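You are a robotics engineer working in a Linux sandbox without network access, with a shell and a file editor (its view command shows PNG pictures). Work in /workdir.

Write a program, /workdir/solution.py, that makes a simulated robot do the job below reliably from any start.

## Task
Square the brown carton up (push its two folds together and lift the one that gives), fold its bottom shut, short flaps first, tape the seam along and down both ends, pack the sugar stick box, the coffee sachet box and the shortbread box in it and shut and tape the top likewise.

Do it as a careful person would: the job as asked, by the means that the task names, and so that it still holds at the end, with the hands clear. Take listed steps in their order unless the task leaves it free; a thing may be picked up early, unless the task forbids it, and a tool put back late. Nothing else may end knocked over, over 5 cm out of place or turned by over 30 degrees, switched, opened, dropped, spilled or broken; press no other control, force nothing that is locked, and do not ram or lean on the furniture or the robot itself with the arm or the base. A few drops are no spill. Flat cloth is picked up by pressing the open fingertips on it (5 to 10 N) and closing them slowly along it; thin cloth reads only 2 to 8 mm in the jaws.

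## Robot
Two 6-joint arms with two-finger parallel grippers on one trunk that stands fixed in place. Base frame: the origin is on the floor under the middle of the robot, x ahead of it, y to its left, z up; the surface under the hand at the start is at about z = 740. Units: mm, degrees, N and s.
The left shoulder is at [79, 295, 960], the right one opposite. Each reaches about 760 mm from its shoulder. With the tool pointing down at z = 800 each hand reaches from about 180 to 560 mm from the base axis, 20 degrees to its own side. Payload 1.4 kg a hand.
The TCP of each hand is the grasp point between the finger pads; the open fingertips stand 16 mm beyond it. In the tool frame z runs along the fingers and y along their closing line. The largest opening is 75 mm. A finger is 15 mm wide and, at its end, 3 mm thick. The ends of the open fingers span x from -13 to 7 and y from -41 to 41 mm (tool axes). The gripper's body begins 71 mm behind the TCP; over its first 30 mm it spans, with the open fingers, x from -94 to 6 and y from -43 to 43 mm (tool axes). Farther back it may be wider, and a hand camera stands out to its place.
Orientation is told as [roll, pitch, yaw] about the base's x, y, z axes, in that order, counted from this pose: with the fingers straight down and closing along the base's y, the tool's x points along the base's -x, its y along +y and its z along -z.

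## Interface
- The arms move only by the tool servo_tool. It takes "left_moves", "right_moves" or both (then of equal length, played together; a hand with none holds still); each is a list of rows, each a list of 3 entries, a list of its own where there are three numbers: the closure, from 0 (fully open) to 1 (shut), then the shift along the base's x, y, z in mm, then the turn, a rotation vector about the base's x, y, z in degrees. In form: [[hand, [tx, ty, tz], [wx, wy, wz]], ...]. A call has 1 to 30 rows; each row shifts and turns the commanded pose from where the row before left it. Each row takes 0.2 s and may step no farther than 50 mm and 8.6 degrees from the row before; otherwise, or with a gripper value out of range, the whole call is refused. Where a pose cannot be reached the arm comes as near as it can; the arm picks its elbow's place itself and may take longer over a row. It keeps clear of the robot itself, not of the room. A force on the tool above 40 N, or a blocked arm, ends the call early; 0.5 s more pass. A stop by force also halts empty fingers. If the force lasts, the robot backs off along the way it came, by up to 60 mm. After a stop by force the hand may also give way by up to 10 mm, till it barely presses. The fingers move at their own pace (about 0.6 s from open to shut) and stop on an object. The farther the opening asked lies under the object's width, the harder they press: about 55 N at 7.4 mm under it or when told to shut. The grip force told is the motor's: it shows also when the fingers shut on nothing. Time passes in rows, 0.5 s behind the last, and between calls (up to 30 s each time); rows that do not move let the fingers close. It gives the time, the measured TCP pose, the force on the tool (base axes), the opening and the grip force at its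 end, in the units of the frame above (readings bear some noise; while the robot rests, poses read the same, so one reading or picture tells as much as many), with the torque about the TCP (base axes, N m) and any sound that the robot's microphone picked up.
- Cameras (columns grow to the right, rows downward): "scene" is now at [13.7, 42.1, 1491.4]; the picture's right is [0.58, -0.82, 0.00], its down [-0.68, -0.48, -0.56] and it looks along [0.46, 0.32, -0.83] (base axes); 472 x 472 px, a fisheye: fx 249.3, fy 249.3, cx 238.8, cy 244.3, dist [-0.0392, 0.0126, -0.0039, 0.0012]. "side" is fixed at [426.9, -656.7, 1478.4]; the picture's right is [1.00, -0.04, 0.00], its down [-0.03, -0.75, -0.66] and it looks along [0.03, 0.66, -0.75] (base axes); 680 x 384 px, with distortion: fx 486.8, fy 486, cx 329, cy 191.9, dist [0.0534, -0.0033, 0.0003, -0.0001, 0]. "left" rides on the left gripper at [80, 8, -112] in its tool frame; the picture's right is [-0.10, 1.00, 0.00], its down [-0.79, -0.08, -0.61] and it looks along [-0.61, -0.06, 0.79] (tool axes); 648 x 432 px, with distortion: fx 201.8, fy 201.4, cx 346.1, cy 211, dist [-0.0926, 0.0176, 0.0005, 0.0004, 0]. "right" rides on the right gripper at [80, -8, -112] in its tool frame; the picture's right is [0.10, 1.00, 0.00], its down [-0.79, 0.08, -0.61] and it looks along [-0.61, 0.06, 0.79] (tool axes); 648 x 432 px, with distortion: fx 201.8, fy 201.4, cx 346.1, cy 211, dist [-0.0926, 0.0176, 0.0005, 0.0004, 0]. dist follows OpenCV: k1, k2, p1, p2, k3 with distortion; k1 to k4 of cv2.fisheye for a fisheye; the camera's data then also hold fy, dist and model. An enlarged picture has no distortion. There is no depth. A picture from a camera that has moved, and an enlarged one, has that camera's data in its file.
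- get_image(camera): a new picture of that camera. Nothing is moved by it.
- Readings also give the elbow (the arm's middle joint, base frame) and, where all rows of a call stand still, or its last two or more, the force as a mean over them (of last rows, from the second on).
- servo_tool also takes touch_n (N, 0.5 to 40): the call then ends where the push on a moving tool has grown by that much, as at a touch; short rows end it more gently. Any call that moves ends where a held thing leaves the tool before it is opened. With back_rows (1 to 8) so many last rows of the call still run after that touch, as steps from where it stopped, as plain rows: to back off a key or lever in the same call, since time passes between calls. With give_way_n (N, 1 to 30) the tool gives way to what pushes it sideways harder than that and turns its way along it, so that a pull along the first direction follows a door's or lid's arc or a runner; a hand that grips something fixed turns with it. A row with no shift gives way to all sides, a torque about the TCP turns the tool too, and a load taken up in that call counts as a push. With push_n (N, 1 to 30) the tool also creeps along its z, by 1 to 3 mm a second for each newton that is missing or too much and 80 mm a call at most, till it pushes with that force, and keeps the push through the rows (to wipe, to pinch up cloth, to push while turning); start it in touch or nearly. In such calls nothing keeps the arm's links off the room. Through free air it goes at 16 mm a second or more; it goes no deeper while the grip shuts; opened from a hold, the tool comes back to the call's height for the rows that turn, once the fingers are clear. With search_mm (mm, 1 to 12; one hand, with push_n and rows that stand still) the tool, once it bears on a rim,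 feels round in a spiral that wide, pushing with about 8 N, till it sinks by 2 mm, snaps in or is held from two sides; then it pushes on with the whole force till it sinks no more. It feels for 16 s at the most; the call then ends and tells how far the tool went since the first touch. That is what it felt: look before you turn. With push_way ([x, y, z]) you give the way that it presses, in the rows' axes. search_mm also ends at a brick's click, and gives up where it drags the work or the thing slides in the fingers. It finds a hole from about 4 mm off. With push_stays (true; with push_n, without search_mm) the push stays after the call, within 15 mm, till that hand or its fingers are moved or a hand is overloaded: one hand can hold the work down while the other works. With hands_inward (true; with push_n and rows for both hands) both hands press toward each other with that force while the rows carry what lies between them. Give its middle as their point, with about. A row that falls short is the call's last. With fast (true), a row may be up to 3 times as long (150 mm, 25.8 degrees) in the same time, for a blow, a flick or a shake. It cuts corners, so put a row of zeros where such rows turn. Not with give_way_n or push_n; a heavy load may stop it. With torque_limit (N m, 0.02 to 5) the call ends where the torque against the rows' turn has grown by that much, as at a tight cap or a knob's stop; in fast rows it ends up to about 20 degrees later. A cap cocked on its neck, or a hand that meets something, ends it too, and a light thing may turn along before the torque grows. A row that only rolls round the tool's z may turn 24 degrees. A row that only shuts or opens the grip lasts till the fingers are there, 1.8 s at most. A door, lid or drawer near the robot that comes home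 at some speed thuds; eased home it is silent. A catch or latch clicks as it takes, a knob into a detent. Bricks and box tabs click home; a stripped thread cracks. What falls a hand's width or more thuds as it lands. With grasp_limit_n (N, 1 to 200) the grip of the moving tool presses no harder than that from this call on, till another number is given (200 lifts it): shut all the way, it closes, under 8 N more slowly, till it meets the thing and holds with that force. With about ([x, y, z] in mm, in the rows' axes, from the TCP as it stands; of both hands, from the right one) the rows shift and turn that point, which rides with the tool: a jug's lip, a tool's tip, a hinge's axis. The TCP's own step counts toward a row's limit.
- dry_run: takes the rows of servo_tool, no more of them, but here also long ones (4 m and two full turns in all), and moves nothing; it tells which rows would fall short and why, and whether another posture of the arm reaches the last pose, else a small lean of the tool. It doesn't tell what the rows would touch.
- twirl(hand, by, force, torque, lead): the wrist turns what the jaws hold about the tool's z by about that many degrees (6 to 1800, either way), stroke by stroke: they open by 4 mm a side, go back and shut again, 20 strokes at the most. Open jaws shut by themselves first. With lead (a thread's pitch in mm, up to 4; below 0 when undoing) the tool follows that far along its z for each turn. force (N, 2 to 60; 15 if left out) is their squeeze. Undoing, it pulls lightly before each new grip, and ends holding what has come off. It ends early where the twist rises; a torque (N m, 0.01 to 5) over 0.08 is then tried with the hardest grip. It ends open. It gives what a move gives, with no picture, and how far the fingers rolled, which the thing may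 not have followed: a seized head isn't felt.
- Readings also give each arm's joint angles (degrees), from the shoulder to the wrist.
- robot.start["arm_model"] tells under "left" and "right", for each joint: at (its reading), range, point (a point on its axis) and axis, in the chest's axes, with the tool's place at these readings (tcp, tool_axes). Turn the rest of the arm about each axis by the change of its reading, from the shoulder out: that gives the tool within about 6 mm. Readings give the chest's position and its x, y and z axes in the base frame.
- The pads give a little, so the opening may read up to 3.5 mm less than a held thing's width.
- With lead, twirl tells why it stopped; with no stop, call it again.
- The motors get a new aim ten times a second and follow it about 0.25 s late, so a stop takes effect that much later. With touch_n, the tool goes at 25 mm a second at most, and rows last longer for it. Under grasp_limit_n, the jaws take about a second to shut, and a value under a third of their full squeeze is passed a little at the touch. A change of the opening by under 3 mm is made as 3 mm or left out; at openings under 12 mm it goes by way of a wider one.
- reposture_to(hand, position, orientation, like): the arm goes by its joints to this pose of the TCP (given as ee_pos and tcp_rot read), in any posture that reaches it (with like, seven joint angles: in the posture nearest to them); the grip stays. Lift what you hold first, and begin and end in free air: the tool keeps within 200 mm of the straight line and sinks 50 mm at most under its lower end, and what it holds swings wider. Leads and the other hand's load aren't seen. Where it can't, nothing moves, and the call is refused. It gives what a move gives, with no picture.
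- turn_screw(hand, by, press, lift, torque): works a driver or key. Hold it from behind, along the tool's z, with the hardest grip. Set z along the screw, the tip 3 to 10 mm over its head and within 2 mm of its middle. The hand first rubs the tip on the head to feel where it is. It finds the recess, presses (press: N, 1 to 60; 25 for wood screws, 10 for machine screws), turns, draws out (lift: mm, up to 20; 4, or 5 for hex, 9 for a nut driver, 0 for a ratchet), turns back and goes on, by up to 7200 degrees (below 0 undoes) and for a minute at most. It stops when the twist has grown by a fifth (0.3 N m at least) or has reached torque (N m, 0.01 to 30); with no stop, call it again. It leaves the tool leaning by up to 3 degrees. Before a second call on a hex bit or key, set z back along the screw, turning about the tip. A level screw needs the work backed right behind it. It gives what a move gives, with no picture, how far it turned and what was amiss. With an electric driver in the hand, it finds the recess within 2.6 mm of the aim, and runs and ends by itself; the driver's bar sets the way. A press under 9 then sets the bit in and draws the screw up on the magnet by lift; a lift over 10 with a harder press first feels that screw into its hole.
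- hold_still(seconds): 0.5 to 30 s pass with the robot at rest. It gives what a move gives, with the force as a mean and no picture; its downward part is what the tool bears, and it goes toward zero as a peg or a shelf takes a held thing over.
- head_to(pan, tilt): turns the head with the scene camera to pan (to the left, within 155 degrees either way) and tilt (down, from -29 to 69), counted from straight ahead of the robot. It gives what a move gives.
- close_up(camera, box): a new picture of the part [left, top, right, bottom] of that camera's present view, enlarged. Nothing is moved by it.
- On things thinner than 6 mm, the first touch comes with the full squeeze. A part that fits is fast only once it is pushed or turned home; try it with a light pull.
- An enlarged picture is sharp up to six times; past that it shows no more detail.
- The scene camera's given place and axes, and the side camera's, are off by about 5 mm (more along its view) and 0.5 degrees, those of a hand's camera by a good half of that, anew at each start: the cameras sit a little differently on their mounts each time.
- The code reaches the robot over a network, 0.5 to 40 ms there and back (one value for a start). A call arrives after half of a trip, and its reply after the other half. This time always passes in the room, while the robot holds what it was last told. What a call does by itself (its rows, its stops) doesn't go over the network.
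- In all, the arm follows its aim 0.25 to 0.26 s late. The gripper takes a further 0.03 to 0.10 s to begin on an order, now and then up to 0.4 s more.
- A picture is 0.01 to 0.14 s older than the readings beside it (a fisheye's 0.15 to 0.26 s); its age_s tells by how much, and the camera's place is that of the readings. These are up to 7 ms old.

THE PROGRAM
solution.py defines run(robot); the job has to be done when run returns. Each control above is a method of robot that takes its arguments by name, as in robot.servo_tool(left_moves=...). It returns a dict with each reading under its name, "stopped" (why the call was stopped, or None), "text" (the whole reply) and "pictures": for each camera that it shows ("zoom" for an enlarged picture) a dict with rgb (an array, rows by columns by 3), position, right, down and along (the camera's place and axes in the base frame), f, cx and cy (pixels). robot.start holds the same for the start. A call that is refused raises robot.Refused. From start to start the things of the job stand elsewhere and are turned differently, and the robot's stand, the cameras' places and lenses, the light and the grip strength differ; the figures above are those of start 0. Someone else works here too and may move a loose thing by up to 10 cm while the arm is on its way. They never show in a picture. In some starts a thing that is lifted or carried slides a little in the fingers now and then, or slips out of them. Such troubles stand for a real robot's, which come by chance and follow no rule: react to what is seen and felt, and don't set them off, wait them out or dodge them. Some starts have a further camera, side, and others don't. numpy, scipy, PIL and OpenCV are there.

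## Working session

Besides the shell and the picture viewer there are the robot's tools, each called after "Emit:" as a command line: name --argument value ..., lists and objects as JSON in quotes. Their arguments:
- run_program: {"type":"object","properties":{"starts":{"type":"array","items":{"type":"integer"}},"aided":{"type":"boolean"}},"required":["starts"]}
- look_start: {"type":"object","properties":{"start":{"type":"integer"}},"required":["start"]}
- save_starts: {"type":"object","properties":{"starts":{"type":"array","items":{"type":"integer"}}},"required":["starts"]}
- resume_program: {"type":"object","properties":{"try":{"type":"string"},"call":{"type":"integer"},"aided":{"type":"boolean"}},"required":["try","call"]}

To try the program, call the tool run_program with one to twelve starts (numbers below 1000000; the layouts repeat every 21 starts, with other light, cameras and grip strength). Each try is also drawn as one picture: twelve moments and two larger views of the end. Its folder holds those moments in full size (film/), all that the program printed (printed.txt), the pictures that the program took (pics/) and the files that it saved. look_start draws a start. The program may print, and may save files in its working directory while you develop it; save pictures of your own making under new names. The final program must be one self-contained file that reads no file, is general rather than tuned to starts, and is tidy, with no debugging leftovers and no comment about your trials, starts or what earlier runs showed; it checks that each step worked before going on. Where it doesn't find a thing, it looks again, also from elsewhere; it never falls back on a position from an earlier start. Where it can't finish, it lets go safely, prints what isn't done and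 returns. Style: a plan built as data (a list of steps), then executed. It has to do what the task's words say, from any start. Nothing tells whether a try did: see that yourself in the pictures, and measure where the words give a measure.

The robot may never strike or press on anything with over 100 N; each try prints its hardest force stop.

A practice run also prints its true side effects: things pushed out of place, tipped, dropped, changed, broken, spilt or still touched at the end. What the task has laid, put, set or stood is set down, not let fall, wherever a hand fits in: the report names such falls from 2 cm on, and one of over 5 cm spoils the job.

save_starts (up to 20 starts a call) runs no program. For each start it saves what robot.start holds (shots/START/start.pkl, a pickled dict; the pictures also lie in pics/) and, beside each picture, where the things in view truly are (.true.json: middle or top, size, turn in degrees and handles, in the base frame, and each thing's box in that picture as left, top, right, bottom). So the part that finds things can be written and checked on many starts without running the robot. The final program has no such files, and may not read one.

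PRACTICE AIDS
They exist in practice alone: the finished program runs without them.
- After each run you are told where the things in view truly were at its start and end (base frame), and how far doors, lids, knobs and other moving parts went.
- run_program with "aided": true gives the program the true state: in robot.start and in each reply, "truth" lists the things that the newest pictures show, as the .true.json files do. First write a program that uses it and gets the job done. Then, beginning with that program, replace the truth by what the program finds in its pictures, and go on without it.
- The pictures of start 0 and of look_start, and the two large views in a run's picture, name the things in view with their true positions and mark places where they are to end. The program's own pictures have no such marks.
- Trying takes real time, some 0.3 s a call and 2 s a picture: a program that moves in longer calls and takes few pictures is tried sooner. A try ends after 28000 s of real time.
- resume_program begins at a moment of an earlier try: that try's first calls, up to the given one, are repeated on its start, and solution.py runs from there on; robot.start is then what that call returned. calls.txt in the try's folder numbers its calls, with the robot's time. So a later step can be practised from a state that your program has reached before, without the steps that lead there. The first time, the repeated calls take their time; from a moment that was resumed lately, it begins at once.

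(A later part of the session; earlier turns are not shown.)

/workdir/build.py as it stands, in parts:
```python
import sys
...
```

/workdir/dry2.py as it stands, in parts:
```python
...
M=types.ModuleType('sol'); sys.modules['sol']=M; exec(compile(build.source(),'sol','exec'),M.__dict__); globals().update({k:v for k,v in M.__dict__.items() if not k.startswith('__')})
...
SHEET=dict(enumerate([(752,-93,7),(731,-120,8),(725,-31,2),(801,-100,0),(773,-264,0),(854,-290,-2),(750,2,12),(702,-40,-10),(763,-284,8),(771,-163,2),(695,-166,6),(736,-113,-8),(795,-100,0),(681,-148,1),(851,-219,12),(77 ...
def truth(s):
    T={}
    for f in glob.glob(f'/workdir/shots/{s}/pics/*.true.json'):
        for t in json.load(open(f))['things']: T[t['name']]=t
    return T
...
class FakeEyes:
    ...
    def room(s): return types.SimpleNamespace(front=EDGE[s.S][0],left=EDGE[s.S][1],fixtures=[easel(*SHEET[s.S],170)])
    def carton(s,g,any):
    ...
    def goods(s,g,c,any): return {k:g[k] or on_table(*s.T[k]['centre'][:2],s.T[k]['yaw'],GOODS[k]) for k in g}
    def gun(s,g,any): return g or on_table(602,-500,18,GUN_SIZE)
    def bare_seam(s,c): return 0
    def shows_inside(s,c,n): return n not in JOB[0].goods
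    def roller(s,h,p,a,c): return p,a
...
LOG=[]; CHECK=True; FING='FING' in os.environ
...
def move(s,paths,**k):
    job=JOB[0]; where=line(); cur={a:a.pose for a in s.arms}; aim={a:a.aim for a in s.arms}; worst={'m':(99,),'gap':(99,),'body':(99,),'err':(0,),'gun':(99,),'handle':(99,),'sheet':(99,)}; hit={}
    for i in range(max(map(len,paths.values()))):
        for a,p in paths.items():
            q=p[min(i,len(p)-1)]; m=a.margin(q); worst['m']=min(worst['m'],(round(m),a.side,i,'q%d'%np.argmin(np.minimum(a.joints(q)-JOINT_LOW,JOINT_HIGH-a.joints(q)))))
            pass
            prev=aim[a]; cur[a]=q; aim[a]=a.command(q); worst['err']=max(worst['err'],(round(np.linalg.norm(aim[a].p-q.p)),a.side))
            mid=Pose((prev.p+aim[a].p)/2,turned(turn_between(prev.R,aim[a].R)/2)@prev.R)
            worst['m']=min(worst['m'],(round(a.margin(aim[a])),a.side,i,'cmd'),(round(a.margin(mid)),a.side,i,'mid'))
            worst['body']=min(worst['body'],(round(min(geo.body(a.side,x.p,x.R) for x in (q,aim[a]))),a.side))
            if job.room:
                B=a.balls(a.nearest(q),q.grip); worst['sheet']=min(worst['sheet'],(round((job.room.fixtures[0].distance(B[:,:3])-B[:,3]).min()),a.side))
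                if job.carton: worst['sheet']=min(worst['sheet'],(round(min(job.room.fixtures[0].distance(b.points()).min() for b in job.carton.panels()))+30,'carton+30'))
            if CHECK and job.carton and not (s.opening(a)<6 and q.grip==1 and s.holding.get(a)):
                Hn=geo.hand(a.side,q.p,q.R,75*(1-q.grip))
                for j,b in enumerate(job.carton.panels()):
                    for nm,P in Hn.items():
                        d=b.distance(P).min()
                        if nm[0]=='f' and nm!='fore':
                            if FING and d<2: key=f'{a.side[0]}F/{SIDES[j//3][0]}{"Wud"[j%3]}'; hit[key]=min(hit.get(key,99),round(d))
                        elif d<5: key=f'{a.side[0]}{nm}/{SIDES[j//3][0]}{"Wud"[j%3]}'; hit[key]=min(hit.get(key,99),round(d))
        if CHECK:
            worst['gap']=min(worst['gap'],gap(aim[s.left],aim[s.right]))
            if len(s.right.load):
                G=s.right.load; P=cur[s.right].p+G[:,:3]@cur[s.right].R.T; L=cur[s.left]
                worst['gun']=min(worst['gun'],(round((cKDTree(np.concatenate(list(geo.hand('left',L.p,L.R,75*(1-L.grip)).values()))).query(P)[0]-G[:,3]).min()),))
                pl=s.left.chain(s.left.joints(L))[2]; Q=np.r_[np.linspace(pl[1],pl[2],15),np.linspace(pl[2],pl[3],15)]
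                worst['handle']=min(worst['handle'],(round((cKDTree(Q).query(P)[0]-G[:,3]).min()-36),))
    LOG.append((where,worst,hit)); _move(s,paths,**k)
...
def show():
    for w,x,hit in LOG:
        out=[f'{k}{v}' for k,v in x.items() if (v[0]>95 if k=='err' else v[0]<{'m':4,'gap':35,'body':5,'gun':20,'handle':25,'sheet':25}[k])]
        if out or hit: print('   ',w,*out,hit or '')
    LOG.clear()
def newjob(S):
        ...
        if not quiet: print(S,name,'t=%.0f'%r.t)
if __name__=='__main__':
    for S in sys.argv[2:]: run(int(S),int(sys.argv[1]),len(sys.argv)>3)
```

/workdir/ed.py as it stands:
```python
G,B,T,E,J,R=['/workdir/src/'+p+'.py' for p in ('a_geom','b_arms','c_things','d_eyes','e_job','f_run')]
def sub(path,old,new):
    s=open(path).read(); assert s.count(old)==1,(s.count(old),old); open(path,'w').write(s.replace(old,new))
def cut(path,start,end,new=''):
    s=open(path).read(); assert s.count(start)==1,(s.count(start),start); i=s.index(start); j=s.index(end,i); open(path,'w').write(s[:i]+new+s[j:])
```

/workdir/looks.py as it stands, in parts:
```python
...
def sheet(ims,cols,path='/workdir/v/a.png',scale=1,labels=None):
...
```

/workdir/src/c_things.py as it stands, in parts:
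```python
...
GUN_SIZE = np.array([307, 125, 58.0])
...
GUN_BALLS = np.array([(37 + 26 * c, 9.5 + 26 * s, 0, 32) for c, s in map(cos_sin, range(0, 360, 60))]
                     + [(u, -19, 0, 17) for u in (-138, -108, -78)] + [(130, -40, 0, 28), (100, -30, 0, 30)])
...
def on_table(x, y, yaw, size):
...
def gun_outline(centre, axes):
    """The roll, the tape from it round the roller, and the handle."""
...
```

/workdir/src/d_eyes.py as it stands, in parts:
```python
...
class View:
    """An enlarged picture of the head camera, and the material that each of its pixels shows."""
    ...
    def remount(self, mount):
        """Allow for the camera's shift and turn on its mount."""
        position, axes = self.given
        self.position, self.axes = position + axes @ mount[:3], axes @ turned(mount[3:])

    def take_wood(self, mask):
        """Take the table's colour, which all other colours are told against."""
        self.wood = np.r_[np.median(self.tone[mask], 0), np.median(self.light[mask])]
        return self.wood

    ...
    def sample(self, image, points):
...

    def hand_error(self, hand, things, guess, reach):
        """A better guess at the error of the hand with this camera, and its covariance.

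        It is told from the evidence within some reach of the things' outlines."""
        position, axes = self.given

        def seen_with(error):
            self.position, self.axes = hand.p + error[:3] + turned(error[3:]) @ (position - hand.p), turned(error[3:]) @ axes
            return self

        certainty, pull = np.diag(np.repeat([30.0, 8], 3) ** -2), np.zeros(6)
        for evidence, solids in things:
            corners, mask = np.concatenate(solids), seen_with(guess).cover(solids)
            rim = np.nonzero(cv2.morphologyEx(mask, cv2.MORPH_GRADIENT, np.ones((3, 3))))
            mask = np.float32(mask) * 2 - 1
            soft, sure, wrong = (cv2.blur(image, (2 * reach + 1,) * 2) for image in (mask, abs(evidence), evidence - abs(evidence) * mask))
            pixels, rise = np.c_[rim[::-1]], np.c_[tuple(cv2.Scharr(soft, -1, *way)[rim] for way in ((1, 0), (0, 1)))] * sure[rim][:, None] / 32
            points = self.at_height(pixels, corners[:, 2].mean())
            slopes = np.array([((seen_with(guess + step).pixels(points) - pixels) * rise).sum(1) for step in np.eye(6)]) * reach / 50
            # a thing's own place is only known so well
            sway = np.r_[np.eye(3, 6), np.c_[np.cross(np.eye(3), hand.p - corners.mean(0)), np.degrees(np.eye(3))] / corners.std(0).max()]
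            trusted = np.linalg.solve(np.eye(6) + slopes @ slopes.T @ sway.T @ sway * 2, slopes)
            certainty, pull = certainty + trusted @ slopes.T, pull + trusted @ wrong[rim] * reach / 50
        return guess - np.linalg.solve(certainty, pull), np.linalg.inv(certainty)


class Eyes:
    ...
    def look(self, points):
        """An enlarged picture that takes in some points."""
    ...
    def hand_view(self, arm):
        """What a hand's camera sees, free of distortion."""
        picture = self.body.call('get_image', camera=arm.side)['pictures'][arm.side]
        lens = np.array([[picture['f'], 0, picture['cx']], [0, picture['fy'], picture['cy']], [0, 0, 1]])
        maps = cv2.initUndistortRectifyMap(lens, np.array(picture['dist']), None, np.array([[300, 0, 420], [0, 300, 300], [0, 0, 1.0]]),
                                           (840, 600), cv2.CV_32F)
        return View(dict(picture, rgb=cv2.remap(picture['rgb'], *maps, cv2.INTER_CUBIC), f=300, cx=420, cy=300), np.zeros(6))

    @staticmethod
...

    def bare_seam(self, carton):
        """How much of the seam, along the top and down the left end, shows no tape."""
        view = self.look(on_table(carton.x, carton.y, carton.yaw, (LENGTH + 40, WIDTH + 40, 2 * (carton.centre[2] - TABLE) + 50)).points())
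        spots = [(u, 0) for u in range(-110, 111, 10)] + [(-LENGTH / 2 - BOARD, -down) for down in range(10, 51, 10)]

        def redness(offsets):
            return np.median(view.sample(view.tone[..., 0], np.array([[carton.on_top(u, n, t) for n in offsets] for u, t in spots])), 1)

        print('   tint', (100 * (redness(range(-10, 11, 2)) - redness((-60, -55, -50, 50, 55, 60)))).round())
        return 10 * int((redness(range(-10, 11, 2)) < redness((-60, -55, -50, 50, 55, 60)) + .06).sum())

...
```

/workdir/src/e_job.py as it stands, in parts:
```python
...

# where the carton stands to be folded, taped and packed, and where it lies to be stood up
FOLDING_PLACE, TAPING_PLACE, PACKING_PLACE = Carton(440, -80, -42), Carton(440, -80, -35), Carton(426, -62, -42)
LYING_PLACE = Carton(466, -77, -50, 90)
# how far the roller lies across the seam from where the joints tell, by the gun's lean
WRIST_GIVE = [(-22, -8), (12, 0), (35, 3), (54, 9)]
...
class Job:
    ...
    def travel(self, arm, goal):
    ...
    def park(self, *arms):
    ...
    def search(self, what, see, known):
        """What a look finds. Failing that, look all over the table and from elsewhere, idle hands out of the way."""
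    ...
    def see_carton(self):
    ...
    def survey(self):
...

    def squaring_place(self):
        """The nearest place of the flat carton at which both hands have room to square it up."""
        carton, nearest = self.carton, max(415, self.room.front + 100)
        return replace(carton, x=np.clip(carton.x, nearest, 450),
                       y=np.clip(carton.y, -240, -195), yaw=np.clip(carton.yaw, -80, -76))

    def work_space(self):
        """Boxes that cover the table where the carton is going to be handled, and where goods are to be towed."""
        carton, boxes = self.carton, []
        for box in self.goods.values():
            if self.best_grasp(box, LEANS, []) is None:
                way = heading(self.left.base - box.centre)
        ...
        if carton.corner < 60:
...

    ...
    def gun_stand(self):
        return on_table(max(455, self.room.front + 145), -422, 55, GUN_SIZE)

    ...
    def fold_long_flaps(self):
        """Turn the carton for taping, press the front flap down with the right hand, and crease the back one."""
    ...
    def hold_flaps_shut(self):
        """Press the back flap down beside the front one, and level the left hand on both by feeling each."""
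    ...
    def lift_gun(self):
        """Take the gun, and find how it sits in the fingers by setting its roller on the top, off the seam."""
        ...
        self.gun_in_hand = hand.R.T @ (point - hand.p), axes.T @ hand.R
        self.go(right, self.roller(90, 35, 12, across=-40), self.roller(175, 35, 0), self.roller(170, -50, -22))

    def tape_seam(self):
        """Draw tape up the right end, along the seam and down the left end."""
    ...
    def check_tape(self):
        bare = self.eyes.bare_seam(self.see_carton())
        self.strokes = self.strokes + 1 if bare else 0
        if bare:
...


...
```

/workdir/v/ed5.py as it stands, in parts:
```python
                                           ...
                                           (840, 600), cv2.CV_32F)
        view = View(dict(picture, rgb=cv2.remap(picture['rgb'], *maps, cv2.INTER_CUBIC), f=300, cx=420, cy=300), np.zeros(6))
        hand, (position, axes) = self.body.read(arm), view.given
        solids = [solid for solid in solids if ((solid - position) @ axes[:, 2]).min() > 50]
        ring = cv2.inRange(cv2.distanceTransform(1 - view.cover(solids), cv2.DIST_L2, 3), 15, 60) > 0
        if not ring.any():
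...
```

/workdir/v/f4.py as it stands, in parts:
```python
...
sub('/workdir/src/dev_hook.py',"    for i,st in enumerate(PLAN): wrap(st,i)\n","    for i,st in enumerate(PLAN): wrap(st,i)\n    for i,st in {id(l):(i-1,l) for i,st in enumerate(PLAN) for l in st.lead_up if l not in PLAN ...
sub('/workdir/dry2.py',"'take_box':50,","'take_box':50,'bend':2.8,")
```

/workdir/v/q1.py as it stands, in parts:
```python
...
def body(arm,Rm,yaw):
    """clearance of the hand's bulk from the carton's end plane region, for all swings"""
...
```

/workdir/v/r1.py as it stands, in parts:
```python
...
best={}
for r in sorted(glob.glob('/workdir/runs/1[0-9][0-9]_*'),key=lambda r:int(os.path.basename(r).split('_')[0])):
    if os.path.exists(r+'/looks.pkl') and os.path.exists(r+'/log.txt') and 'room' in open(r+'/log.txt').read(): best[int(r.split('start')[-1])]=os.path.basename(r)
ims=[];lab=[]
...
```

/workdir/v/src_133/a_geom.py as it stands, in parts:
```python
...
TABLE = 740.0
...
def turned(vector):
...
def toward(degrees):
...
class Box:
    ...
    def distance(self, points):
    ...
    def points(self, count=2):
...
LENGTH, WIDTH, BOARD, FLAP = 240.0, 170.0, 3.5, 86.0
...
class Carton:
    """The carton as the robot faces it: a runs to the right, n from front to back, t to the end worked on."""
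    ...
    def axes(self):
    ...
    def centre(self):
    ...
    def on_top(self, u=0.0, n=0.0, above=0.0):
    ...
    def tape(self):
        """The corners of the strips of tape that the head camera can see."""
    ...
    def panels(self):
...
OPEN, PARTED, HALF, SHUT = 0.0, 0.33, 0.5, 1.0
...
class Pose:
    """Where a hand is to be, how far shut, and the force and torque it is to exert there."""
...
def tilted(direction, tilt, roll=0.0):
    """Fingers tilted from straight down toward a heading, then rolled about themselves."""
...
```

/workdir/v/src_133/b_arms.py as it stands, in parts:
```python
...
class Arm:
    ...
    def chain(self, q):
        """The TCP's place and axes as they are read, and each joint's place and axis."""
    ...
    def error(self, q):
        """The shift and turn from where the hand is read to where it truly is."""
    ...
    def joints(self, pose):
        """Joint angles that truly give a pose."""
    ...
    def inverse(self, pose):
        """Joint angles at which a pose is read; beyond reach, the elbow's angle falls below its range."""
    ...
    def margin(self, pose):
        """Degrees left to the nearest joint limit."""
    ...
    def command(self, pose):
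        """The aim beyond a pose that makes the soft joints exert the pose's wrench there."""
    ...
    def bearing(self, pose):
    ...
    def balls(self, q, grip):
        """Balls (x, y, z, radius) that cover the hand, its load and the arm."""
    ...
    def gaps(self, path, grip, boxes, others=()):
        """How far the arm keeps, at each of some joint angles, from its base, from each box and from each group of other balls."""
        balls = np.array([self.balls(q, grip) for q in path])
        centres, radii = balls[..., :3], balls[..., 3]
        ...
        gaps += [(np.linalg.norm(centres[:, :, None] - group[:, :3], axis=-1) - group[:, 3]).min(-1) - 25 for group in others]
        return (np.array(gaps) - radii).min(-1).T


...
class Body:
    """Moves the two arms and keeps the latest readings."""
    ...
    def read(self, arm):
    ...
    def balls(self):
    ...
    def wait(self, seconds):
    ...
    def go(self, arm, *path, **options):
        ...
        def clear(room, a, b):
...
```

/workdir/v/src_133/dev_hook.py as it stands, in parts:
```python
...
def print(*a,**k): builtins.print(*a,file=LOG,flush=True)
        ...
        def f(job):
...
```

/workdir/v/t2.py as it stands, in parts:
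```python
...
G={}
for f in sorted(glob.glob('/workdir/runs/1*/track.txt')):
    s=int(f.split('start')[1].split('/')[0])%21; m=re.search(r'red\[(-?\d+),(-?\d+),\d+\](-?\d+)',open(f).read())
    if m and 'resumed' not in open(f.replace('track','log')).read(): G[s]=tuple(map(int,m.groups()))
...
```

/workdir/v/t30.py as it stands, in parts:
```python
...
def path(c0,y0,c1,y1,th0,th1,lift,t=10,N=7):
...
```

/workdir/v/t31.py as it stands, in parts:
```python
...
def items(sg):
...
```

```bash
cd /workdir; cat > dry3.py <<'EOF'
"""compact per-step worst values: dry3.py START dx dy dyaw"""
import dry2
from dry2 import *
M.print=lambda *a,**k:None
def run(S,first=3):
    job,r=newjob(S); out={}
    for i,st in enumerate(M.PLAN):
        if i in(1,2): continue
        try: st.action(job)
        except Trouble as e: print(S,st.name,'TROUBLE',e); return
        W={}
        for w,x,hit in LOG:
            for k,v in x.items():
                if k!='err' and v[0]<{'m':4,'gap':20,'body':5,'gun':15,'handle':20,'sheet':22}[k] and v<W.get(k,((999,),))[0]: W[k]=(v,w.split('<')[-1])
        LOG.clear()
        if W: print(' ',i,st.name[:22],*[f'{k}{v}@{w}'.replace("'",'').replace(' ','') for k,(v,w) in W.items()])
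if __name__=='__main__':
    dx,dy,dw=map(float,sys.argv[2:5])
    for k in ('FOLDING_PLACE','TAPING_PLACE','PACKING_PLACE','LYING_PLACE'):
        p=getattr(M,k); setattr(M,k,replace(p,x=p.x+dx,y=p.y+dy,yaw=p.yaw+dw))
    print('==',sys.argv[1:]); run(int(sys.argv[1]))
EOF
(python3 dry3.py 17 0 0 0 > /tmp/a0 & python3 dry3.py 17 -60 0 0 > /tmp/a1; wait); cat /tmp/a0 /tmp/a1
```

```text
== ['17', '0', '0', '0']
  6 square the carton up sheet(1,carton+30)@square_up:1552
  7 stand the carton botto sheet(21,carton+30)@stand_up:1675
  8 lay the tape gun ready sheet(-27,right)@lay_gun_ready:1720
  9 fold the left bottom f sheet(19,carton+30)@fold_left_flap:1759
  10 fold the right bottom  sheet(19,carton+30)@fold_right_flap:1777
  11 fold the long bottom f sheet(19,carton+30)@fold_long_flaps:1805
  12 hold the bottom shut sheet(19,carton+30)@hold_flaps_shut:1818
  13 take the tape gun to t sheet(-32,right)@lift_gun:1880
  14 tape the bottom sheet(-20,right)@bring_roller:1857
  15 lay the tape gun besid sheet(-26,right)@rest_gun:1929
  17 tip the carton over sheet(18,right)@lay_down:1626
  18 stand the carton top u sheet(20,carton+30)@take_handle:1661
  23 fold the left top flap sheet(18,carton+30)@fold_left_flap:1759 gap(18,rail,wrist)@fold_left_flap:1765
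  24 fold the right top fla sheet(18,carton+30)@fold_right_flap:1777
  25 fold the long top flap sheet(18,carton+30)@fold_long_flaps:1805
  26 hold the top shut sheet(19,carton+30)@hold_flaps_shut:1818
  27 take the tape gun to t sheet(-78,right)@lift_gun:1880
  28 tape the top sheet(-62,right)@bring_roller:1857
  29 lay the tape gun besid sheet(-26,right)@rest_gun:1929
  31 put the tape gun back sheet(-19,right)@put_gun_back:1723
== ['17', '-60', '0', '0']
  6 square the carton up sheet(1,carton+30)@square_up:1552
  8 lay the tape gun ready sheet(-27,right)@lay_gun_ready:1720
  13 take the tape gun to t sheet(-7,right)@lift_gun:1866
  15 lay the tape gun besid sheet(-26,right)@rest_gun:1929
  23 fold the left top flap gap(19,rail,wrist)@fold_left_flap:1765
  24 fold the right top fla body(-25,left)@crease:1268 m(-5,left,4,q3)@crease:1265
  26 hold the top shut body(-7,left)@hold_flaps_shut:1827
  27 take the tape gun to t sheet(-26,right)@lift_gun:1880
  28 tape the top sheet(-11,right)@bring_roller:1857
  29 lay the tape gun besid sheet(-26,right)@rest_gun:1929
  31 put the tape gun back sheet(-19,right)@put_gun_back:1723
```

```bash
cd /workdir; cat > srch1.py <<'EOF'
import dry2,sys,itertools
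from dry2 import *
M.print=lambda *a,**k:None
Body.route=lambda s,arm,goal,boxes:[arm.bearing(goal)]
_tr=Body.travel
def tr(s,arm,goal,boxes):
    arm.pose=goal; arm.aim=arm.command(goal); s.go(arm,arm.bearing(goal))
Body.travel=tr
def worst():
    W={}
    for w,x,hit in LOG:
        for k,v in x.items():
            if k!='err' and v<W.get(k,((999,),))[0]: W[k]=(v,w.split('<')[-1])
    LOG.clear(); return W
def ev(x,y,yaw,floored):
    job,r=newjob(17); job.survey(); job.goods={}; job.gun=on_table(380,-500,55,GUN_SIZE)
    M.TAPING_PLACE=Carton(x,y,yaw); job.carton=Carton(x,y,yaw,floored=floored,flaps=dict(left=86.,right=86.,front=37.,back=0.)); LOG.clear()
    try:
        job.fold_long_flaps(); job.hold_flaps_shut(); A=worst(); job.lift_gun(); del LOG[:-3]; job.tape_seam()
    except Trouble as e: return str(e)
    B=worst(); f=lambda W,ks:' '.join(f"{k}{W[k][0][0]}"+(f"({W[k][0][1][0]}{W[k][0][-1] if k=='m' else ''}@{W[k][1].split(':')[-1]})" if k in('m','body') and W[k][0][0]<8 else '') for k in ks)
    return f(A,('m','gap','body'))+' | '+f(B,('m','gap','body','gun','handle','sheet'))
if __name__=='__main__':
    for a in sys.argv[2:]:
        p=list(map(float,a.split(','))); print(a,ev(*p,sys.argv[1]=='top'),flush=True)
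EOF
(python3 srch1.py top 440,-80,-35 380,{-50,-80,-110,-140},-35 380,{-50,-80,-110,-140},-45  > /tmp/a0 & python3 srch1.py top 350,{-50,-80,-110,-140},-35 400,{-50,-80,-110,-140},-55 > /tmp/a1; wait); cat /tmp/a0 /tmp/a1
```

```text
440,-80,-35 m15 gap92 body24 | m18 gap64 body25 gun44 handle89 sheet-78
380,-50,-35 m9 gap94 body-5(l@1827) | m21 gap65 body22 gun44 handle80 sheet-24
380,-80,-35 m12 gap92 body-7(l@1827) | m18 gap65 body22 gun44 handle99 sheet-26
380,-110,-35 m16 gap91 body-8(l@1827) | m15 gap65 body22 gun44 handle99 sheet-29
380,-140,-35 m21 gap90 body-9(l@1827) | m11 gap65 body22 gun44 handle99 sheet-32
380,-50,-45 m-2(lq3@1265) gap98 body3(l@1269) | m22 gap65 body22 gun44 handle23 sheet-1
380,-80,-45 m4(lcmd@1265) gap96 body6(l@1265) | m21 gap65 body22 gun44 handle46 sheet-4
380,-110,-45 m10 gap93 body6(l@1265) | m20 gap65 body22 gun44 handle66 sheet-6
380,-140,-45 m15 gap92 body6(l@1265) | m17 gap65 body22 gun44 handle85 sheet-9
350,-50,-35 m7(lcmd@1805) gap94 body-8(l@1820) | m21 gap65 body21 gun44 handle89 sheet2
350,-80,-35 m10 gap92 body-10(l@1820) | m18 gap65 body21 gun44 handle99 sheet0
350,-110,-35 m14 gap91 body-12(l@1820) | m14 gap65 body21 gun44 handle99 sheet-3
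350,-140,-35 m19 gap90 body-15(l@1827) | m11 gap65 body21 gun44 handle99 sheet-6
400,-50,-55 m-7(lq3@1265) gap99 body4(l@1269) | m19 gap38 body22 gun38 handle-30 sheet10
400,-80,-55 m-2(lq3@1265) gap98 body18 | m19 gap44 body22 gun40 handle-14 sheet8
400,-110,-55 m4(lcmd@1265) gap96 body19 | m19 gap47 body22 gun43 handle3 sheet5
400,-140,-55 m9 gap93 body20 | m19 gap49 body22 gun44 handle19 sheet2
```

```bash
cd /workdir; (python3 srch1.py top 390,{-140,-170,-200},-50 390,{-150,-180,-210},-55 > /tmp/a0 & python3 srch1.py top 400,{-170,-200,-230},-60 400,{-200,-230,-260},-65 > /tmp/a1; wait); cat /tmp/a0 /tmp/a1;  python3 srch1.py bottom 440,-80,-35 390,-180,-55 400,-200,-60 410,-120,-42
```

```text
390,-140,-50 m11 gap93 body12 | m20 gap65 body22 gun44 handle53 sheet-4
390,-170,-50 m16 gap91 body12 | m16 gap65 body22 gun44 handle68 sheet-7
390,-200,-50 m21 gap89 body12 | m14 gap65 body22 gun44 handle82 sheet-9
390,-150,-55 m10 gap93 body19 | m18 gap56 body22 gun44 handle28 sheet10
390,-180,-55 m15 gap91 body19 | m18 gap60 body22 gun44 handle42 sheet7
390,-210,-55 m20 gap89 body19 | m12 gap65 body22 gun44 handle53 sheet10
400,-170,-60 m11 gap92 body24 | m-17(lq2@1907) gap26 body22 gun18 handle2 sheet16
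400,-200,-60 m16 gap89 body26 | m-30(lq2@1907) gap30 body22 gun26 handle15 sheet20
400,-230,-60 m21 gap87 body27 | m-44(lq2@1907) gap42 body22 gun44 handle30 sheet32
400,-200,-65 m14 gap89 body31 | m-55(lq2@1907) gap11 body24 gun44 handle-8 sheet42
400,-230,-65 m19 gap87 body33 | m-69(lq2@1907) gap25 body24 gun44 handle3 sheet50
400,-260,-65 m24 gap85 body34 | m-84(lq2@1907) gap30 body24 gun44 handle12 sheet47
440,-80,-35 m19 gap94 body91 | m7(rcmd@1880) gap64 body99 gun44 handle83 sheet-32
390,-180,-55 m25 gap89 body96 | m-9(lq2@1907) gap49 body99 gun41 handle37 sheet49
400,-200,-60 m27 gap87 body99 | m-56(lq2@1907) gap32 body99 gun44 handle24 sheet50
410,-120,-42 m23 gap92 body86 | m18 gap64 body99 gun44 handle75 sheet2
```

```bash
cd /workdir; python3 - <<'EOF'
s=open('dry2.py').read()
s=s.replace("""worst['sheet']=min(worst['sheet'],(round(min(job.room.fixtures[0].distance(b.points()).min() for b in job.carton.panels()))+30,'carton+30'))""","""worst['card']=min(worst['card'],(round(min(job.room.fixtures[0].distance(b.points()).min() for b in job.carton.panels())),))""")
s=s.replace("'sheet':(99,)}","'sheet':(99,),'card':(99,)}").replace("'sheet':25}","'sheet':25,'card':8}")
open('dry2.py','w').write(s)
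s=open('dry3.py').read().replace("'sheet':22}","'sheet':18,'card':8}"); open('dry3.py','w').write(s)
EOF
cat > srch2.py <<'EOF'
from srch1 import *
f=lambda W,ks:' '.join(f"{k}{W[k][0][0]}"+(f"({W[k][0][1][0]}{W[k][0][-1] if k=='m' else ''}@{W[k][1].split(':')[-1]})" if k in('m','body') and W[k][0][0]<8 else '') for k in ks)
def ev(x,y,yaw):
    job,r=newjob(17); job.survey(); job.goods={}; job.gun=on_table(380,-600,55,GUN_SIZE)
    job.carton=Carton(x,y,yaw,90.,2.); LOG.clear(); out=''
    for fn in (job.square_up,job.stand_up):
        try: fn()
        except Trouble as e: return out+str(e)
        out+=f(worst(),('m','gap','body','sheet','card'))+' | '
    return out
for a in sys.argv[1:]: print(a,ev(*map(float,a.split(','))),flush=True)
EOF
(python3 srch2.py 415,-195,-80 {385,400},{-195,-240},-80  > /tmp/a0 & python3 srch2.py {385,400},{-170,-200,-240},-87  > /tmp/a1; wait); cat /tmp/a0 /tmp/a1; python3 srch1.py top 385,-160,-50 380,-160,-52 375,-170,-51;  python3 srch1.py bottom 385,-160,-50 380,-160,-52 375,-170,-51
```

```text
415,-195,-80 m30 gap99 body71 sheet31 card-29 | m26 gap99 body58 sheet99 card-9 | 
385,-195,-80 m33 gap99 body45 sheet57 card-5 | m26 gap99 body56 sheet99 card-9 | 
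385,-240,-80 m33 gap99 body45 sheet62 card2 | m36 gap99 body56 sheet99 card-9 | 
400,-195,-80 m33 gap99 body58 sheet44 card-18 | m26 gap99 body58 sheet99 card-9 | 
400,-240,-80 m31 gap99 body58 sheet49 card0 | m36 gap99 body58 sheet99 card-9 | 
385,-170,-87 m18 gap99 body62 sheet81 card15 | m13 gap99 body40 sheet99 card-9 | 
385,-200,-87 m25 gap99 body63 sheet79 card12 | m19 gap99 body58 sheet99 card-9 | 
385,-240,-87 m34 gap99 body63 sheet82 card25 | m27 gap99 body58 sheet99 card-9 | 
400,-170,-87 m19 gap99 body76 sheet68 card2 | m13 gap99 body42 sheet99 card-9 | 
400,-200,-87 m26 gap99 body76 sheet66 card-1 | m19 gap99 body58 sheet99 card-9 | 
400,-240,-87 m34 gap99 body76 sheet69 card16 | m28 gap99 body58 sheet99 card-9 | 
385,-160,-50 m14 gap91 body10 | m17 gap65 body22 gun44 handle65 sheet-2
380,-160,-52 m13 gap92 body10 | m17 gap65 body22 gun44 handle55 sheet9
375,-170,-51 m15 gap91 body8 | m16 gap65 body22 gun44 handle68 sheet9
385,-160,-50 m24 gap91 body85 | m17 gap65 body99 gun44 handle58 sheet41
380,-160,-52 m25 gap91 body86 | m17 gap60 body99 gun44 handle48 sheet51
375,-170,-51 m22 gap90 body82 | m16 gap65 body99 gun44 handle61 sheet51
```

```bash
cd /workdir; grep -n "_PLACE" src/*.py dry*.py v/*.py | cut -c1-170; cat > /tmp/e3.py <<'EOF'
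import sys,re; sys.path.insert(0,'/workdir')
from ed import *
cut(J,"# where the carton stands to be folded","# how far the roller lies","""# where the carton is worked on and the gun is laid (x, y, yaw): with room enough, and with the instruction sheet close by
PLACES = {'squaring': [(432, -218, -78), (385, -225, -87)], 'folding': [(440, -80, -42), (412, -95, -44)],
          'taping': [(440, -80, -35), (378, -162, -52)], 'lying': [(466, -77, -50), (440, -90, -52)],
          'packing': [(426, -62, -42), (402, -75, -44)], 'gun': [(455, -422, 55), (385, -490, 55)]}
""")
cut(J,"    def squaring_place(self):","    def work_space(self):",'''    def spot(self, purpose):
        roomy, cramped = np.array(PLACES[purpose], float)
        room = min([sheet.distance(np.array([440, -200, TABLE])) for sheet in self.room.fixtures], default=np.inf)
        return roomy + (cramped - roomy) * np.interp(room, (125, 235), (1, 0))

    def place(self, purpose):
        return Carton(*self.spot(purpose), tip=90 * (purpose == 'lying'))

    def squaring_place(self):
        """The nearest place of the flat carton at which both hands have room to square it up."""
        carton, spot, slack = self.carton, self.spot('squaring'), np.array([17, 22, 2])
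        x, y, yaw = np.clip([carton.x, carton.y, carton.yaw], spot - slack, spot + slack)
        return replace(carton, x=max(x, self.room.front + 100), y=y, yaw=yaw)

''')
s=open(J).read()
for k,v in (('FOLDING','folding'),('TAPING','taping'),('LYING','lying')): s=s.replace(k+'_PLACE',f"self.place('{v}')")
s=s.replace("PACKING_PLACE if start.floored else self.place('folding')","self.place('packing' if start.floored else 'folding')")
open(J,'w').write(s)
sub(J,"""        return on_table(max(455, self.room.front + 145), -422, 55, GUN_SIZE)""","""        x, y, yaw = self.spot('gun')
        return on_table(max(x, self.room.front + 145), y, yaw, GUN_SIZE)""")
sub(J,"self.roller(175, 35, 0), self.roller(170, -50, -22))","self.roller(170, 35, 0), self.roller(158, -50, -22))")
s=open('dry2.py').read()
s=s.replace("'card':(99,)}","'card':(99,),'lying':(99,)}").replace("'card':8}","'card':8,'lying':10}")
s=s.replace("""                if job.carton: worst['card']""","""                if job.gun and 'gun' not in where: worst['lying']=min(worst['lying'],(round((cKDTree(job.gun.centre+GUN_BALLS[:,:3]@job.gun.axes.T).query(B[:,:3])[0]-30-B[:,3]).min()),a.side),(round(min(b.distance(np.concatenate(gun_outline(job.gun.centre,job.gun.axes))).min() for b in job.carton.panels())),'carton'))
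                if job.carton: worst['card']""")
s=s.replace("def gun(s,g,any): return g or on_table(602,-500,18,GUN_SIZE)","def gun(s,g,any): return g or on_table(*GUNS[s.S],GUN_SIZE)")
import pickle,glob,os,numpy as np
G={}
for r in sorted(glob.glob('/workdir/runs/1[0-9][0-9]_*'),key=lambda r:int(os.path.basename(r).split('_')[0])):
    if os.path.exists(r+'/track.txt') and 'resumed' not in open(r+'/log.txt').read():
        m=re.search(r'red\[(-?\d+),(-?\d+),\d+\](-?\d+)',open(r+'/track.txt').read())
        if m: G[int(r.split('start')[-1])%21]=tuple(map(int,m.groups()))
print(G)
s=s.replace("def truth(s):",f"GUNS={G}\ndef truth(s):")
open('dry2.py','w').write(s)
s=open('dry3.py').read().replace("'card':8}","'card':8,'lying':10}")
s=s[:s.index("    dx,dy,dw=")]+"    for S in sys.argv[1:]: print('==',S); run(int(S))\n"
open('dry3.py','w').write(s)
EOF
python3 /tmp/e3.py; grep -n "spot(" src/e_job.py | head -20; (python3 dry3.py 17 13 > /tmp/a0 & python3 dry3.py 16 7 > /tmp/a1; wait); cat /tmp/a0 /tmp/a1
```

```text
src/e_job.py:78:FOLDING_PLACE, TAPING_PLACE, PACKING_PLACE = Carton(440, -80, -42), Carton(440, -80, -35), Carton(426, -62, -42)
src/e_job.py:79:LYING_PLACE = Carton(466, -77, -50, 90)
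src/e_job.py:337:        stages = [carton.between(FOLDING_PLACE, k) for k in (0, .5, 1)]
src/e_job.py:602:            if carton.near(LYING_PLACE, 40, 10) if carton.tip else not carton.flaps['back']:
src/e_job.py:606:            goal = goal.between(LYING_PLACE, 1)
src/e_job.py:647:        end = start.between(PACKING_PLACE if start.floored else FOLDING_PLACE, 1)
src/e_job.py:723:        self.carton = replace(self.take_handle().between(FOLDING_PLACE, 1), corner=90.0)
src/e_job.py:727:        if carton.tip or not carton.near(FOLDING_PLACE, 35, 10):
src/e_job.py:785:        self.carton = carton.between(TAPING_PLACE, 1)
dry3.py:19:    for k in ('FOLDING_PLACE','TAPING_PLACE','PACKING_PLACE','LYING_PLACE'):
v/f1.py:77:sub(J,"carton.near(LYING_PLACE, 40, 12)","carton.near(LYING_PLACE, 40, 10)")
v/f3.py:69:sub(J,"# where the carton stands to be folded and packed, where to be taped, and where it lies to be stood up\nFOLDING_PLACE, TAPING_PLACE, LYING_PLACE = Carto
v/f3.py:70:"# where the carton stands to be folded, taped and packed, and where it lies to be stood up\nFOLDING_PLACE, TAPING_PLACE, PACKING_PLACE = Carton(440, -80, -42)
v/f3.py:71:sub(J,"end = start.between(FOLDING_PLACE, 1)","end = start.between(PACKING_PLACE if start.floored else FOLDING_PLACE, 1)")
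v/f3.py:73:sub(J,"""        carton = self.carton = replace(self.take_handle().between(FOLDING_PLACE, 1), corner=90.0)
v/f3.py:75:""","""        self.carton = replace(self.take_handle().between(FOLDING_PLACE, 1), corner=90.0)
v/f4.py:3:sub(J,"""        self.carton = replace(self.take_handle().between(FOLDING_PLACE, 1), corner=90.0)
v/f4.py:7:""","""        carton = self.carton = replace(self.take_handle().between(FOLDING_PLACE, 1), corner=90.0)
v/f4.py:48:        carton = self.carton = replace(self.take_handle().between(FOLDING_PLACE, 1), corner=90.0)
v/f5.py:3:sub(J,"""        carton = self.carton = replace(self.take_handle().between(FOLDING_PLACE, 1), corner=90.0)
v/f5.py:7:""","""        self.carton = replace(self.take_handle().between(FOLDING_PLACE, 1), corner=90.0)
v/f5.py:11:        if carton.tip or not carton.near(FOLDING_PLACE, 35, 10):
{4: (555, -651, 9), 7: (581, -503, -1), 8: (499, -632, 16), 6: (523, -457, 17), 9: (558, -596, 20), 1: (602, -469, 18), 3: (549, -466, 10), 5: (632, -603, 9), 12: (549, -466, 10), 11: (540, -490, 9), 10: (459, -502, -10), 14: (624, -615, 37), 13: (449, -516, 10), 15: (613, -579, -1), 16: (453, -605, 5), 17: (528, -543, 3), 18: (619, -524, 4), 19: (474, -510, 14), 20: (537, -660, -12), 0: (614, -422, 4), 2: (427, -492, 31)}
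319:    def spot(self, purpose):
325:        return Carton(*self.spot(purpose), tip=90 * (purpose == 'lying'))
329:        carton, spot, slack = self.carton, self.spot('squaring'), np.array([17, 22, 2])
606:        def spot(carton):
613:            carton = self.approach(self.see_carton, lambda carton: squeezing(spot(carton), carton.yaw, 0, 40))
616:            start, end, away = spot(carton), spot(goal), np.cross(Z, goal.a)
696:        x, y, yaw = self.spot('gun')
== 17
  13 take the tape gun to t m(-147,right,28,cmd)@lift_gun:1879
  18 stand the carton top u body(-2,left)@take_handle:1670
  23 fold the left top flap gap(19,rail,wrist)@fold_left_flap:1775
  24 fold the right top fla body(1,left)@fold_right_flap:1795 m(3,left,4,cmd)@crease:1266
  27 take the tape gun to t sheet(17,right)@lift_gun:1890
  31 put the tape gun back m(3,right,14,cmd)@move_gun:1694
== 13
  23 fold the left top flap gap(18,rail,wrist)@fold_left_flap:1775
== 16
    carry coffee sachet box [509.  90.] -> [470. 150.] 0
    carry shortbread box [620. 212.] -> [595. 200.] -45
    carry sugar stick box [340. 111.] -> [320. 175.] -90
    carry coffee sachet box [470. 150.] -> [470. 150.] -45
  23 fold the left top flap gap(18,rail,wrist)@fold_left_flap:1775
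== 7
    carry coffee sachet box [484. 147.] -> [485. 150.] 0
    drag shortbread box [641. 289.] -> [584.5 340.5]
    carry coffee sachet box [485. 150.] -> [485. 150.] -45
  23 fold the left top flap gap(18,rail,wrist)@fold_left_flap:1775
```

```bash
cd /workdir; python3 - <<'EOF'
import sys; sys.path.insert(0,'/workdir')
from ed import *
sub(J,"(412, -95, -44)","(416, -100, -41)"); sub(J,"(440, -90, -52)","(458, -90, -50)"); sub(J,"(402, -75, -44)","(408, -78, -42)")
EOF
cat > /tmp/t.py <<'EOF'
import sys; sys.path.insert(0,'/workdir')
import dry3
from dry3 import *
_r=Body.route
def route(s,arm,goal,boxes):
    P=_r(s,arm,goal,boxes)
    m=[arm.margin(arm.command(p)) for p in P]
    if min(m)<-20:
        i=int(np.argmin(m))
        for p in P[i-2:i+3]: print(arm.joints(p),arm.joints(arm.command(p)),p.p)
    return P
Body.route=route
run(17)
EOF
python3 /tmp/t.py
```

```text
[-10.8 -57.2 107.6  10.3  39.7 -26.7] [-10.8 -57.8 106.5   6.3  40.7 -28.9] [ 217.4 -212.7 1366.7]
[170.6 -38.7 110.8 231.8 141.6 149.5] [-148.1  -34.3  105.1  225.9  106.1  124.9] [ 190.7 -203.6 1375.7]
[172.  -36.2 112.1 232.5 142.9 145.8] [175.5 -33.9 109.8 234.9 139.8 139.6] [ 162.8 -195.5 1383.1]
[172.  -39.5 111.7 230.9 141.9 146.5] [-115.   -35.5  106.5  224.2   77.   111.4] [ 191.8 -201.5 1372. ]
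[ -8.1 -57.7 109.7  10.2  39.1 -32.7] [ -8.1 -58.2 108.5   6.1  40.  -35. ] [ 219.5 -207.5 1358.8]
  13 take the tape gun to t m(-147,right,28,cmd)@lift_gun:1879
  17 tip the carton over card(-5,)@lay_down:1646
  18 stand the carton top u card(-5,)@take_handle:1670
  23 fold the left top flap card(6,)@fold_left_flap:1769 gap(19,rail,wrist)@fold_left_flap:1775
  24 fold the right top fla card(6,)@fold_right_flap:1787 body(-1,left)@fold_right_flap:1795 m(3,left,4,cmd)@crease:1266
  25 fold the long top flap card(6,)@fold_long_flaps:1815
  27 take the tape gun to t sheet(17,right)@lift_gun:1890
  31 put the tape gun back m(3,right,14,cmd)@move_gun:1694
```

```bash
cd /workdir; python3 - <<'EOF'
import sys; sys.path.insert(0,'/workdir')
from ed import *
sub(B,"""        \"\"\"How far the arm keeps, at each of some joint angles, from its base, from each box and from each group of other balls.\"\"\"
""","""        \"\"\"How far the arm keeps, at each of some joint angles, from its base, each box, each group of other balls and the axis it swings about.\"\"\"
""")
sub(B,"""        return (np.array(gaps) - radii).min(-1).T""","""        wrist_out = [(self.chain(q)[2][4] - self.base) @ toward(self.sign * q[0]) for q in path]
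        return np.c_[(np.array(gaps) - radii).min(-1).T, np.array(wrist_out) - 50]""")
s=open('dry3.py').read()
s=s.replace("    for S in sys.argv[1:]:","    for a in [a for a in sys.argv if '=' in a]: sys.argv.remove(a); k,v=a.split('='); M.PLACES[k][1]=eval(v); print(a,end=' ')\n    for S in sys.argv[1:]:")
open('dry3.py','w').write(s)
EOF
(python3 dry3.py 17 folding=408,-140,-50 lying=445,-125,-56 packing=405,-115,-48 gun=400,-490,50 > /tmp/a0 & python3 dry3.py 17 folding=412,-125,-47 lying=440,-110,-58 packing=405,-95,-46 gun=385,-490,45 > /tmp/a1; wait); cat /tmp/a0 /tmp/a1
```

```text
folding=408,-140,-50 lying=445,-125,-56 packing=405,-115,-48 gun=400,-490,50 == 17
  8 lay the tape gun ready sheet(8,right)@lay_gun_ready:1731
  15 lay the tape gun besid sheet(9,right)@rest_gun:1940
  17 tip the carton over card(7,)@lay_down:1647
  18 stand the carton top u body(-2,left)@take_handle:1671 card(7,)@take_handle:1671
  27 take the tape gun to t sheet(17,right)@lift_gun:1891
  29 lay the tape gun besid sheet(9,right)@rest_gun:1940
  31 put the tape gun back sheet(16,right)@put_gun_back:1734
folding=412,-125,-47 lying=440,-110,-58 packing=405,-95,-46 gun=385,-490,45 == 17
  18 stand the carton top u body(-2,left)@take_handle:1671
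  23 fold the left top flap gap(19,rail,wrist)@fold_left_flap:1776
  24 fold the right top fla body(3,left)@crease:1271
  27 take the tape gun to t sheet(17,right)@lift_gun:1891
```

```bash
cd /workdir; (python3 dry3.py 17 folding=408,-140,-50 lying=432,-95,-64 packing=405,-105,-47 gun=385,-490,45 > /tmp/a0 & python3 dry3.py 17 folding=408,-140,-50 lying=432,-115,-68 packing=405,-105,-47 gun=385,-490,45 > /tmp/a1; wait); cat /tmp/a0 /tmp/a1
```

```text
folding=408,-140,-50 lying=432,-95,-64 packing=405,-105,-47 gun=385,-490,45 == 17
  27 take the tape gun to t sheet(17,right)@lift_gun:1891
folding=408,-140,-50 lying=432,-115,-68 packing=405,-105,-47 gun=385,-490,45 == 17
  27 take the tape gun to t sheet(17,right)@lift_gun:1891
```

```bash
cd /workdir; cat > /tmp/e4.py <<'EOF'
import sys,re; sys.path.insert(0,'/workdir')
from ed import *
sub(J,"(416, -100, -41)","(408, -140, -50)"); sub(J,"(458, -90, -50)","(432, -100, -64)"); sub(J,"(408, -78, -42)","(405, -105, -47)"); sub(J,"(385, -490, 55)","(385, -490, 45)")
sub(E,"""    def take_wood(self, mask):""","""    def ride(self, hand, error):
        \"\"\"Allow for the error of the hand that the camera rides on.\"\"\"
        (position, axes), turn = self.given, turned(error[3:])
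        self.position, self.axes = hand.p + error[:3] + turn @ (position - hand.p), turn @ axes
        return self

    def take_wood(self, mask):""")
cut(E,"""        position, axes = self.given

        def seen_with(error):""","""        certainty, pull = np.diag""","")
sub(E,"seen_with(guess).cover","self.ride(hand, guess).cover"); sub(E,"seen_with(guess + step)","self.ride(hand, guess + step)")
sub(E,"""        return View(dict(picture, rgb=cv2.remap(picture['rgb'], *maps, cv2.INTER_CUBIC), f=300, cx=420, cy=300), np.zeros(6))
""","""        view = View(dict(picture, rgb=cv2.remap(picture['rgb'], *maps, cv2.INTER_CUBIC), f=300, cx=420, cy=300), np.zeros(6))
        hand = self.body.read(arm)
        return view.ride(hand, arm.error(arm.inverse(hand)))
""")
cut(E,"    def bare_seam(self, carton):","    def shows_inside","""    def bare_top(self, carton):
        \"\"\"How much of the seam, along the top and down the left end, shows no tape.\"\"\"
        view = self.look(on_table(carton.x, carton.y, carton.yaw, (LENGTH + 40, WIDTH + 40, 2 * (carton.centre[2] - TABLE) + 50)).points())
        return view.bare(carton, [(u, 0) for u in range(-110, 111, 10)] + [(-LENGTH / 2 - BOARD, -down) for down in range(10, 51, 10)])

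    def bare_end(self, carton, arm):
        \"\"\"How much of the right end, which only a hand's camera can see, shows no tape.\"\"\"
        return self.hand_view(arm).bare(carton, [(LENGTH / 2 + BOARD, -down) for down in range(12, 43, 10)])

""")
sub(E,"""    def hand_error(self, hand""","""    def bare(self, carton, spots):
        \"\"\"The length that shows no tape, told from spots of the seam 10 mm apart: tape is redder than the card beside it.\"\"\"
        seam, card = (np.median(self.sample(self.tone[..., 0], np.array([[carton.on_top(u, n, t) for n in across] for u, t in spots])), 1)
                      for across in (range(-10, 11, 2), (-60, -55, -50, 50, 55, 60)))
        print('   tint', (100 * (seam - card)).round())
        return 10 * int((seam < card + .06).sum())

    def hand_error(self, hand""")
sub(J,"""        bare = self.eyes.bare_seam(self.see_carton())
""","""        right, carton = self.right, self.see_carton()
        bare = self.eyes.bare_top(carton)
        self.travel(right, Pose(carton.on_top(235, -60, 70), tilted(carton.yaw + 90, 60, -30), OPEN))
        self.body.wait(.5)
        bare += self.eyes.bare_end(carton, right)
        self.park(right)
""")
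sub('/workdir/dry2.py',"    def bare_seam(s,c): return 0","    def bare_top(s,c): return 0\n    def bare_end(s,c,a): return 0")
EOF
python3 /tmp/e4.py; (python3 dry3.py 17 5 > /tmp/a0 & python3 dry3.py 16 2 > /tmp/a1; wait); cat /tmp/a0 /tmp/a1; python3 build.py dev
```

```text
== 17
  27 take the tape gun to t sheet(17,right)@lift_gun:1898
== 5
    carry sugar stick box [483. 202.] -> [480. 225.] 0
    drag shortbread box [615.  42.] -> [553.4 119.8]
    carry shortbread box [553.4 119.8] -> [555. 325.] 0
    drag coffee sachet box [754. 114.] -> [632.4 203.4]
    carry coffee sachet box [632.4 203.4] -> [580. 125.] 0
  8 lay the tape gun ready m(-10,right,0,q2)@lay_gun_ready:1738
  23 fold the left top flap gap(18,rail,wrist)@fold_left_flap:1783
  31 put the tape gun back m(-10,right,1,q2)@put_gun_back:1741
== 16
    carry coffee sachet box [509.  90.] -> [470. 150.] 0
    carry shortbread box [620. 212.] -> [595. 200.] -45
    carry sugar stick box [340. 111.] -> [320. 175.] -90
    carry coffee sachet box [470. 150.] -> [470. 150.] -45
  23 fold the left top flap gap(18,rail,wrist)@fold_left_flap:1783
== 2
    carry coffee sachet box [410. 192.] -> [400. 200.] 45
  23 fold the left top flap gap(18,rail,wrist)@fold_left_flap:1783
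```

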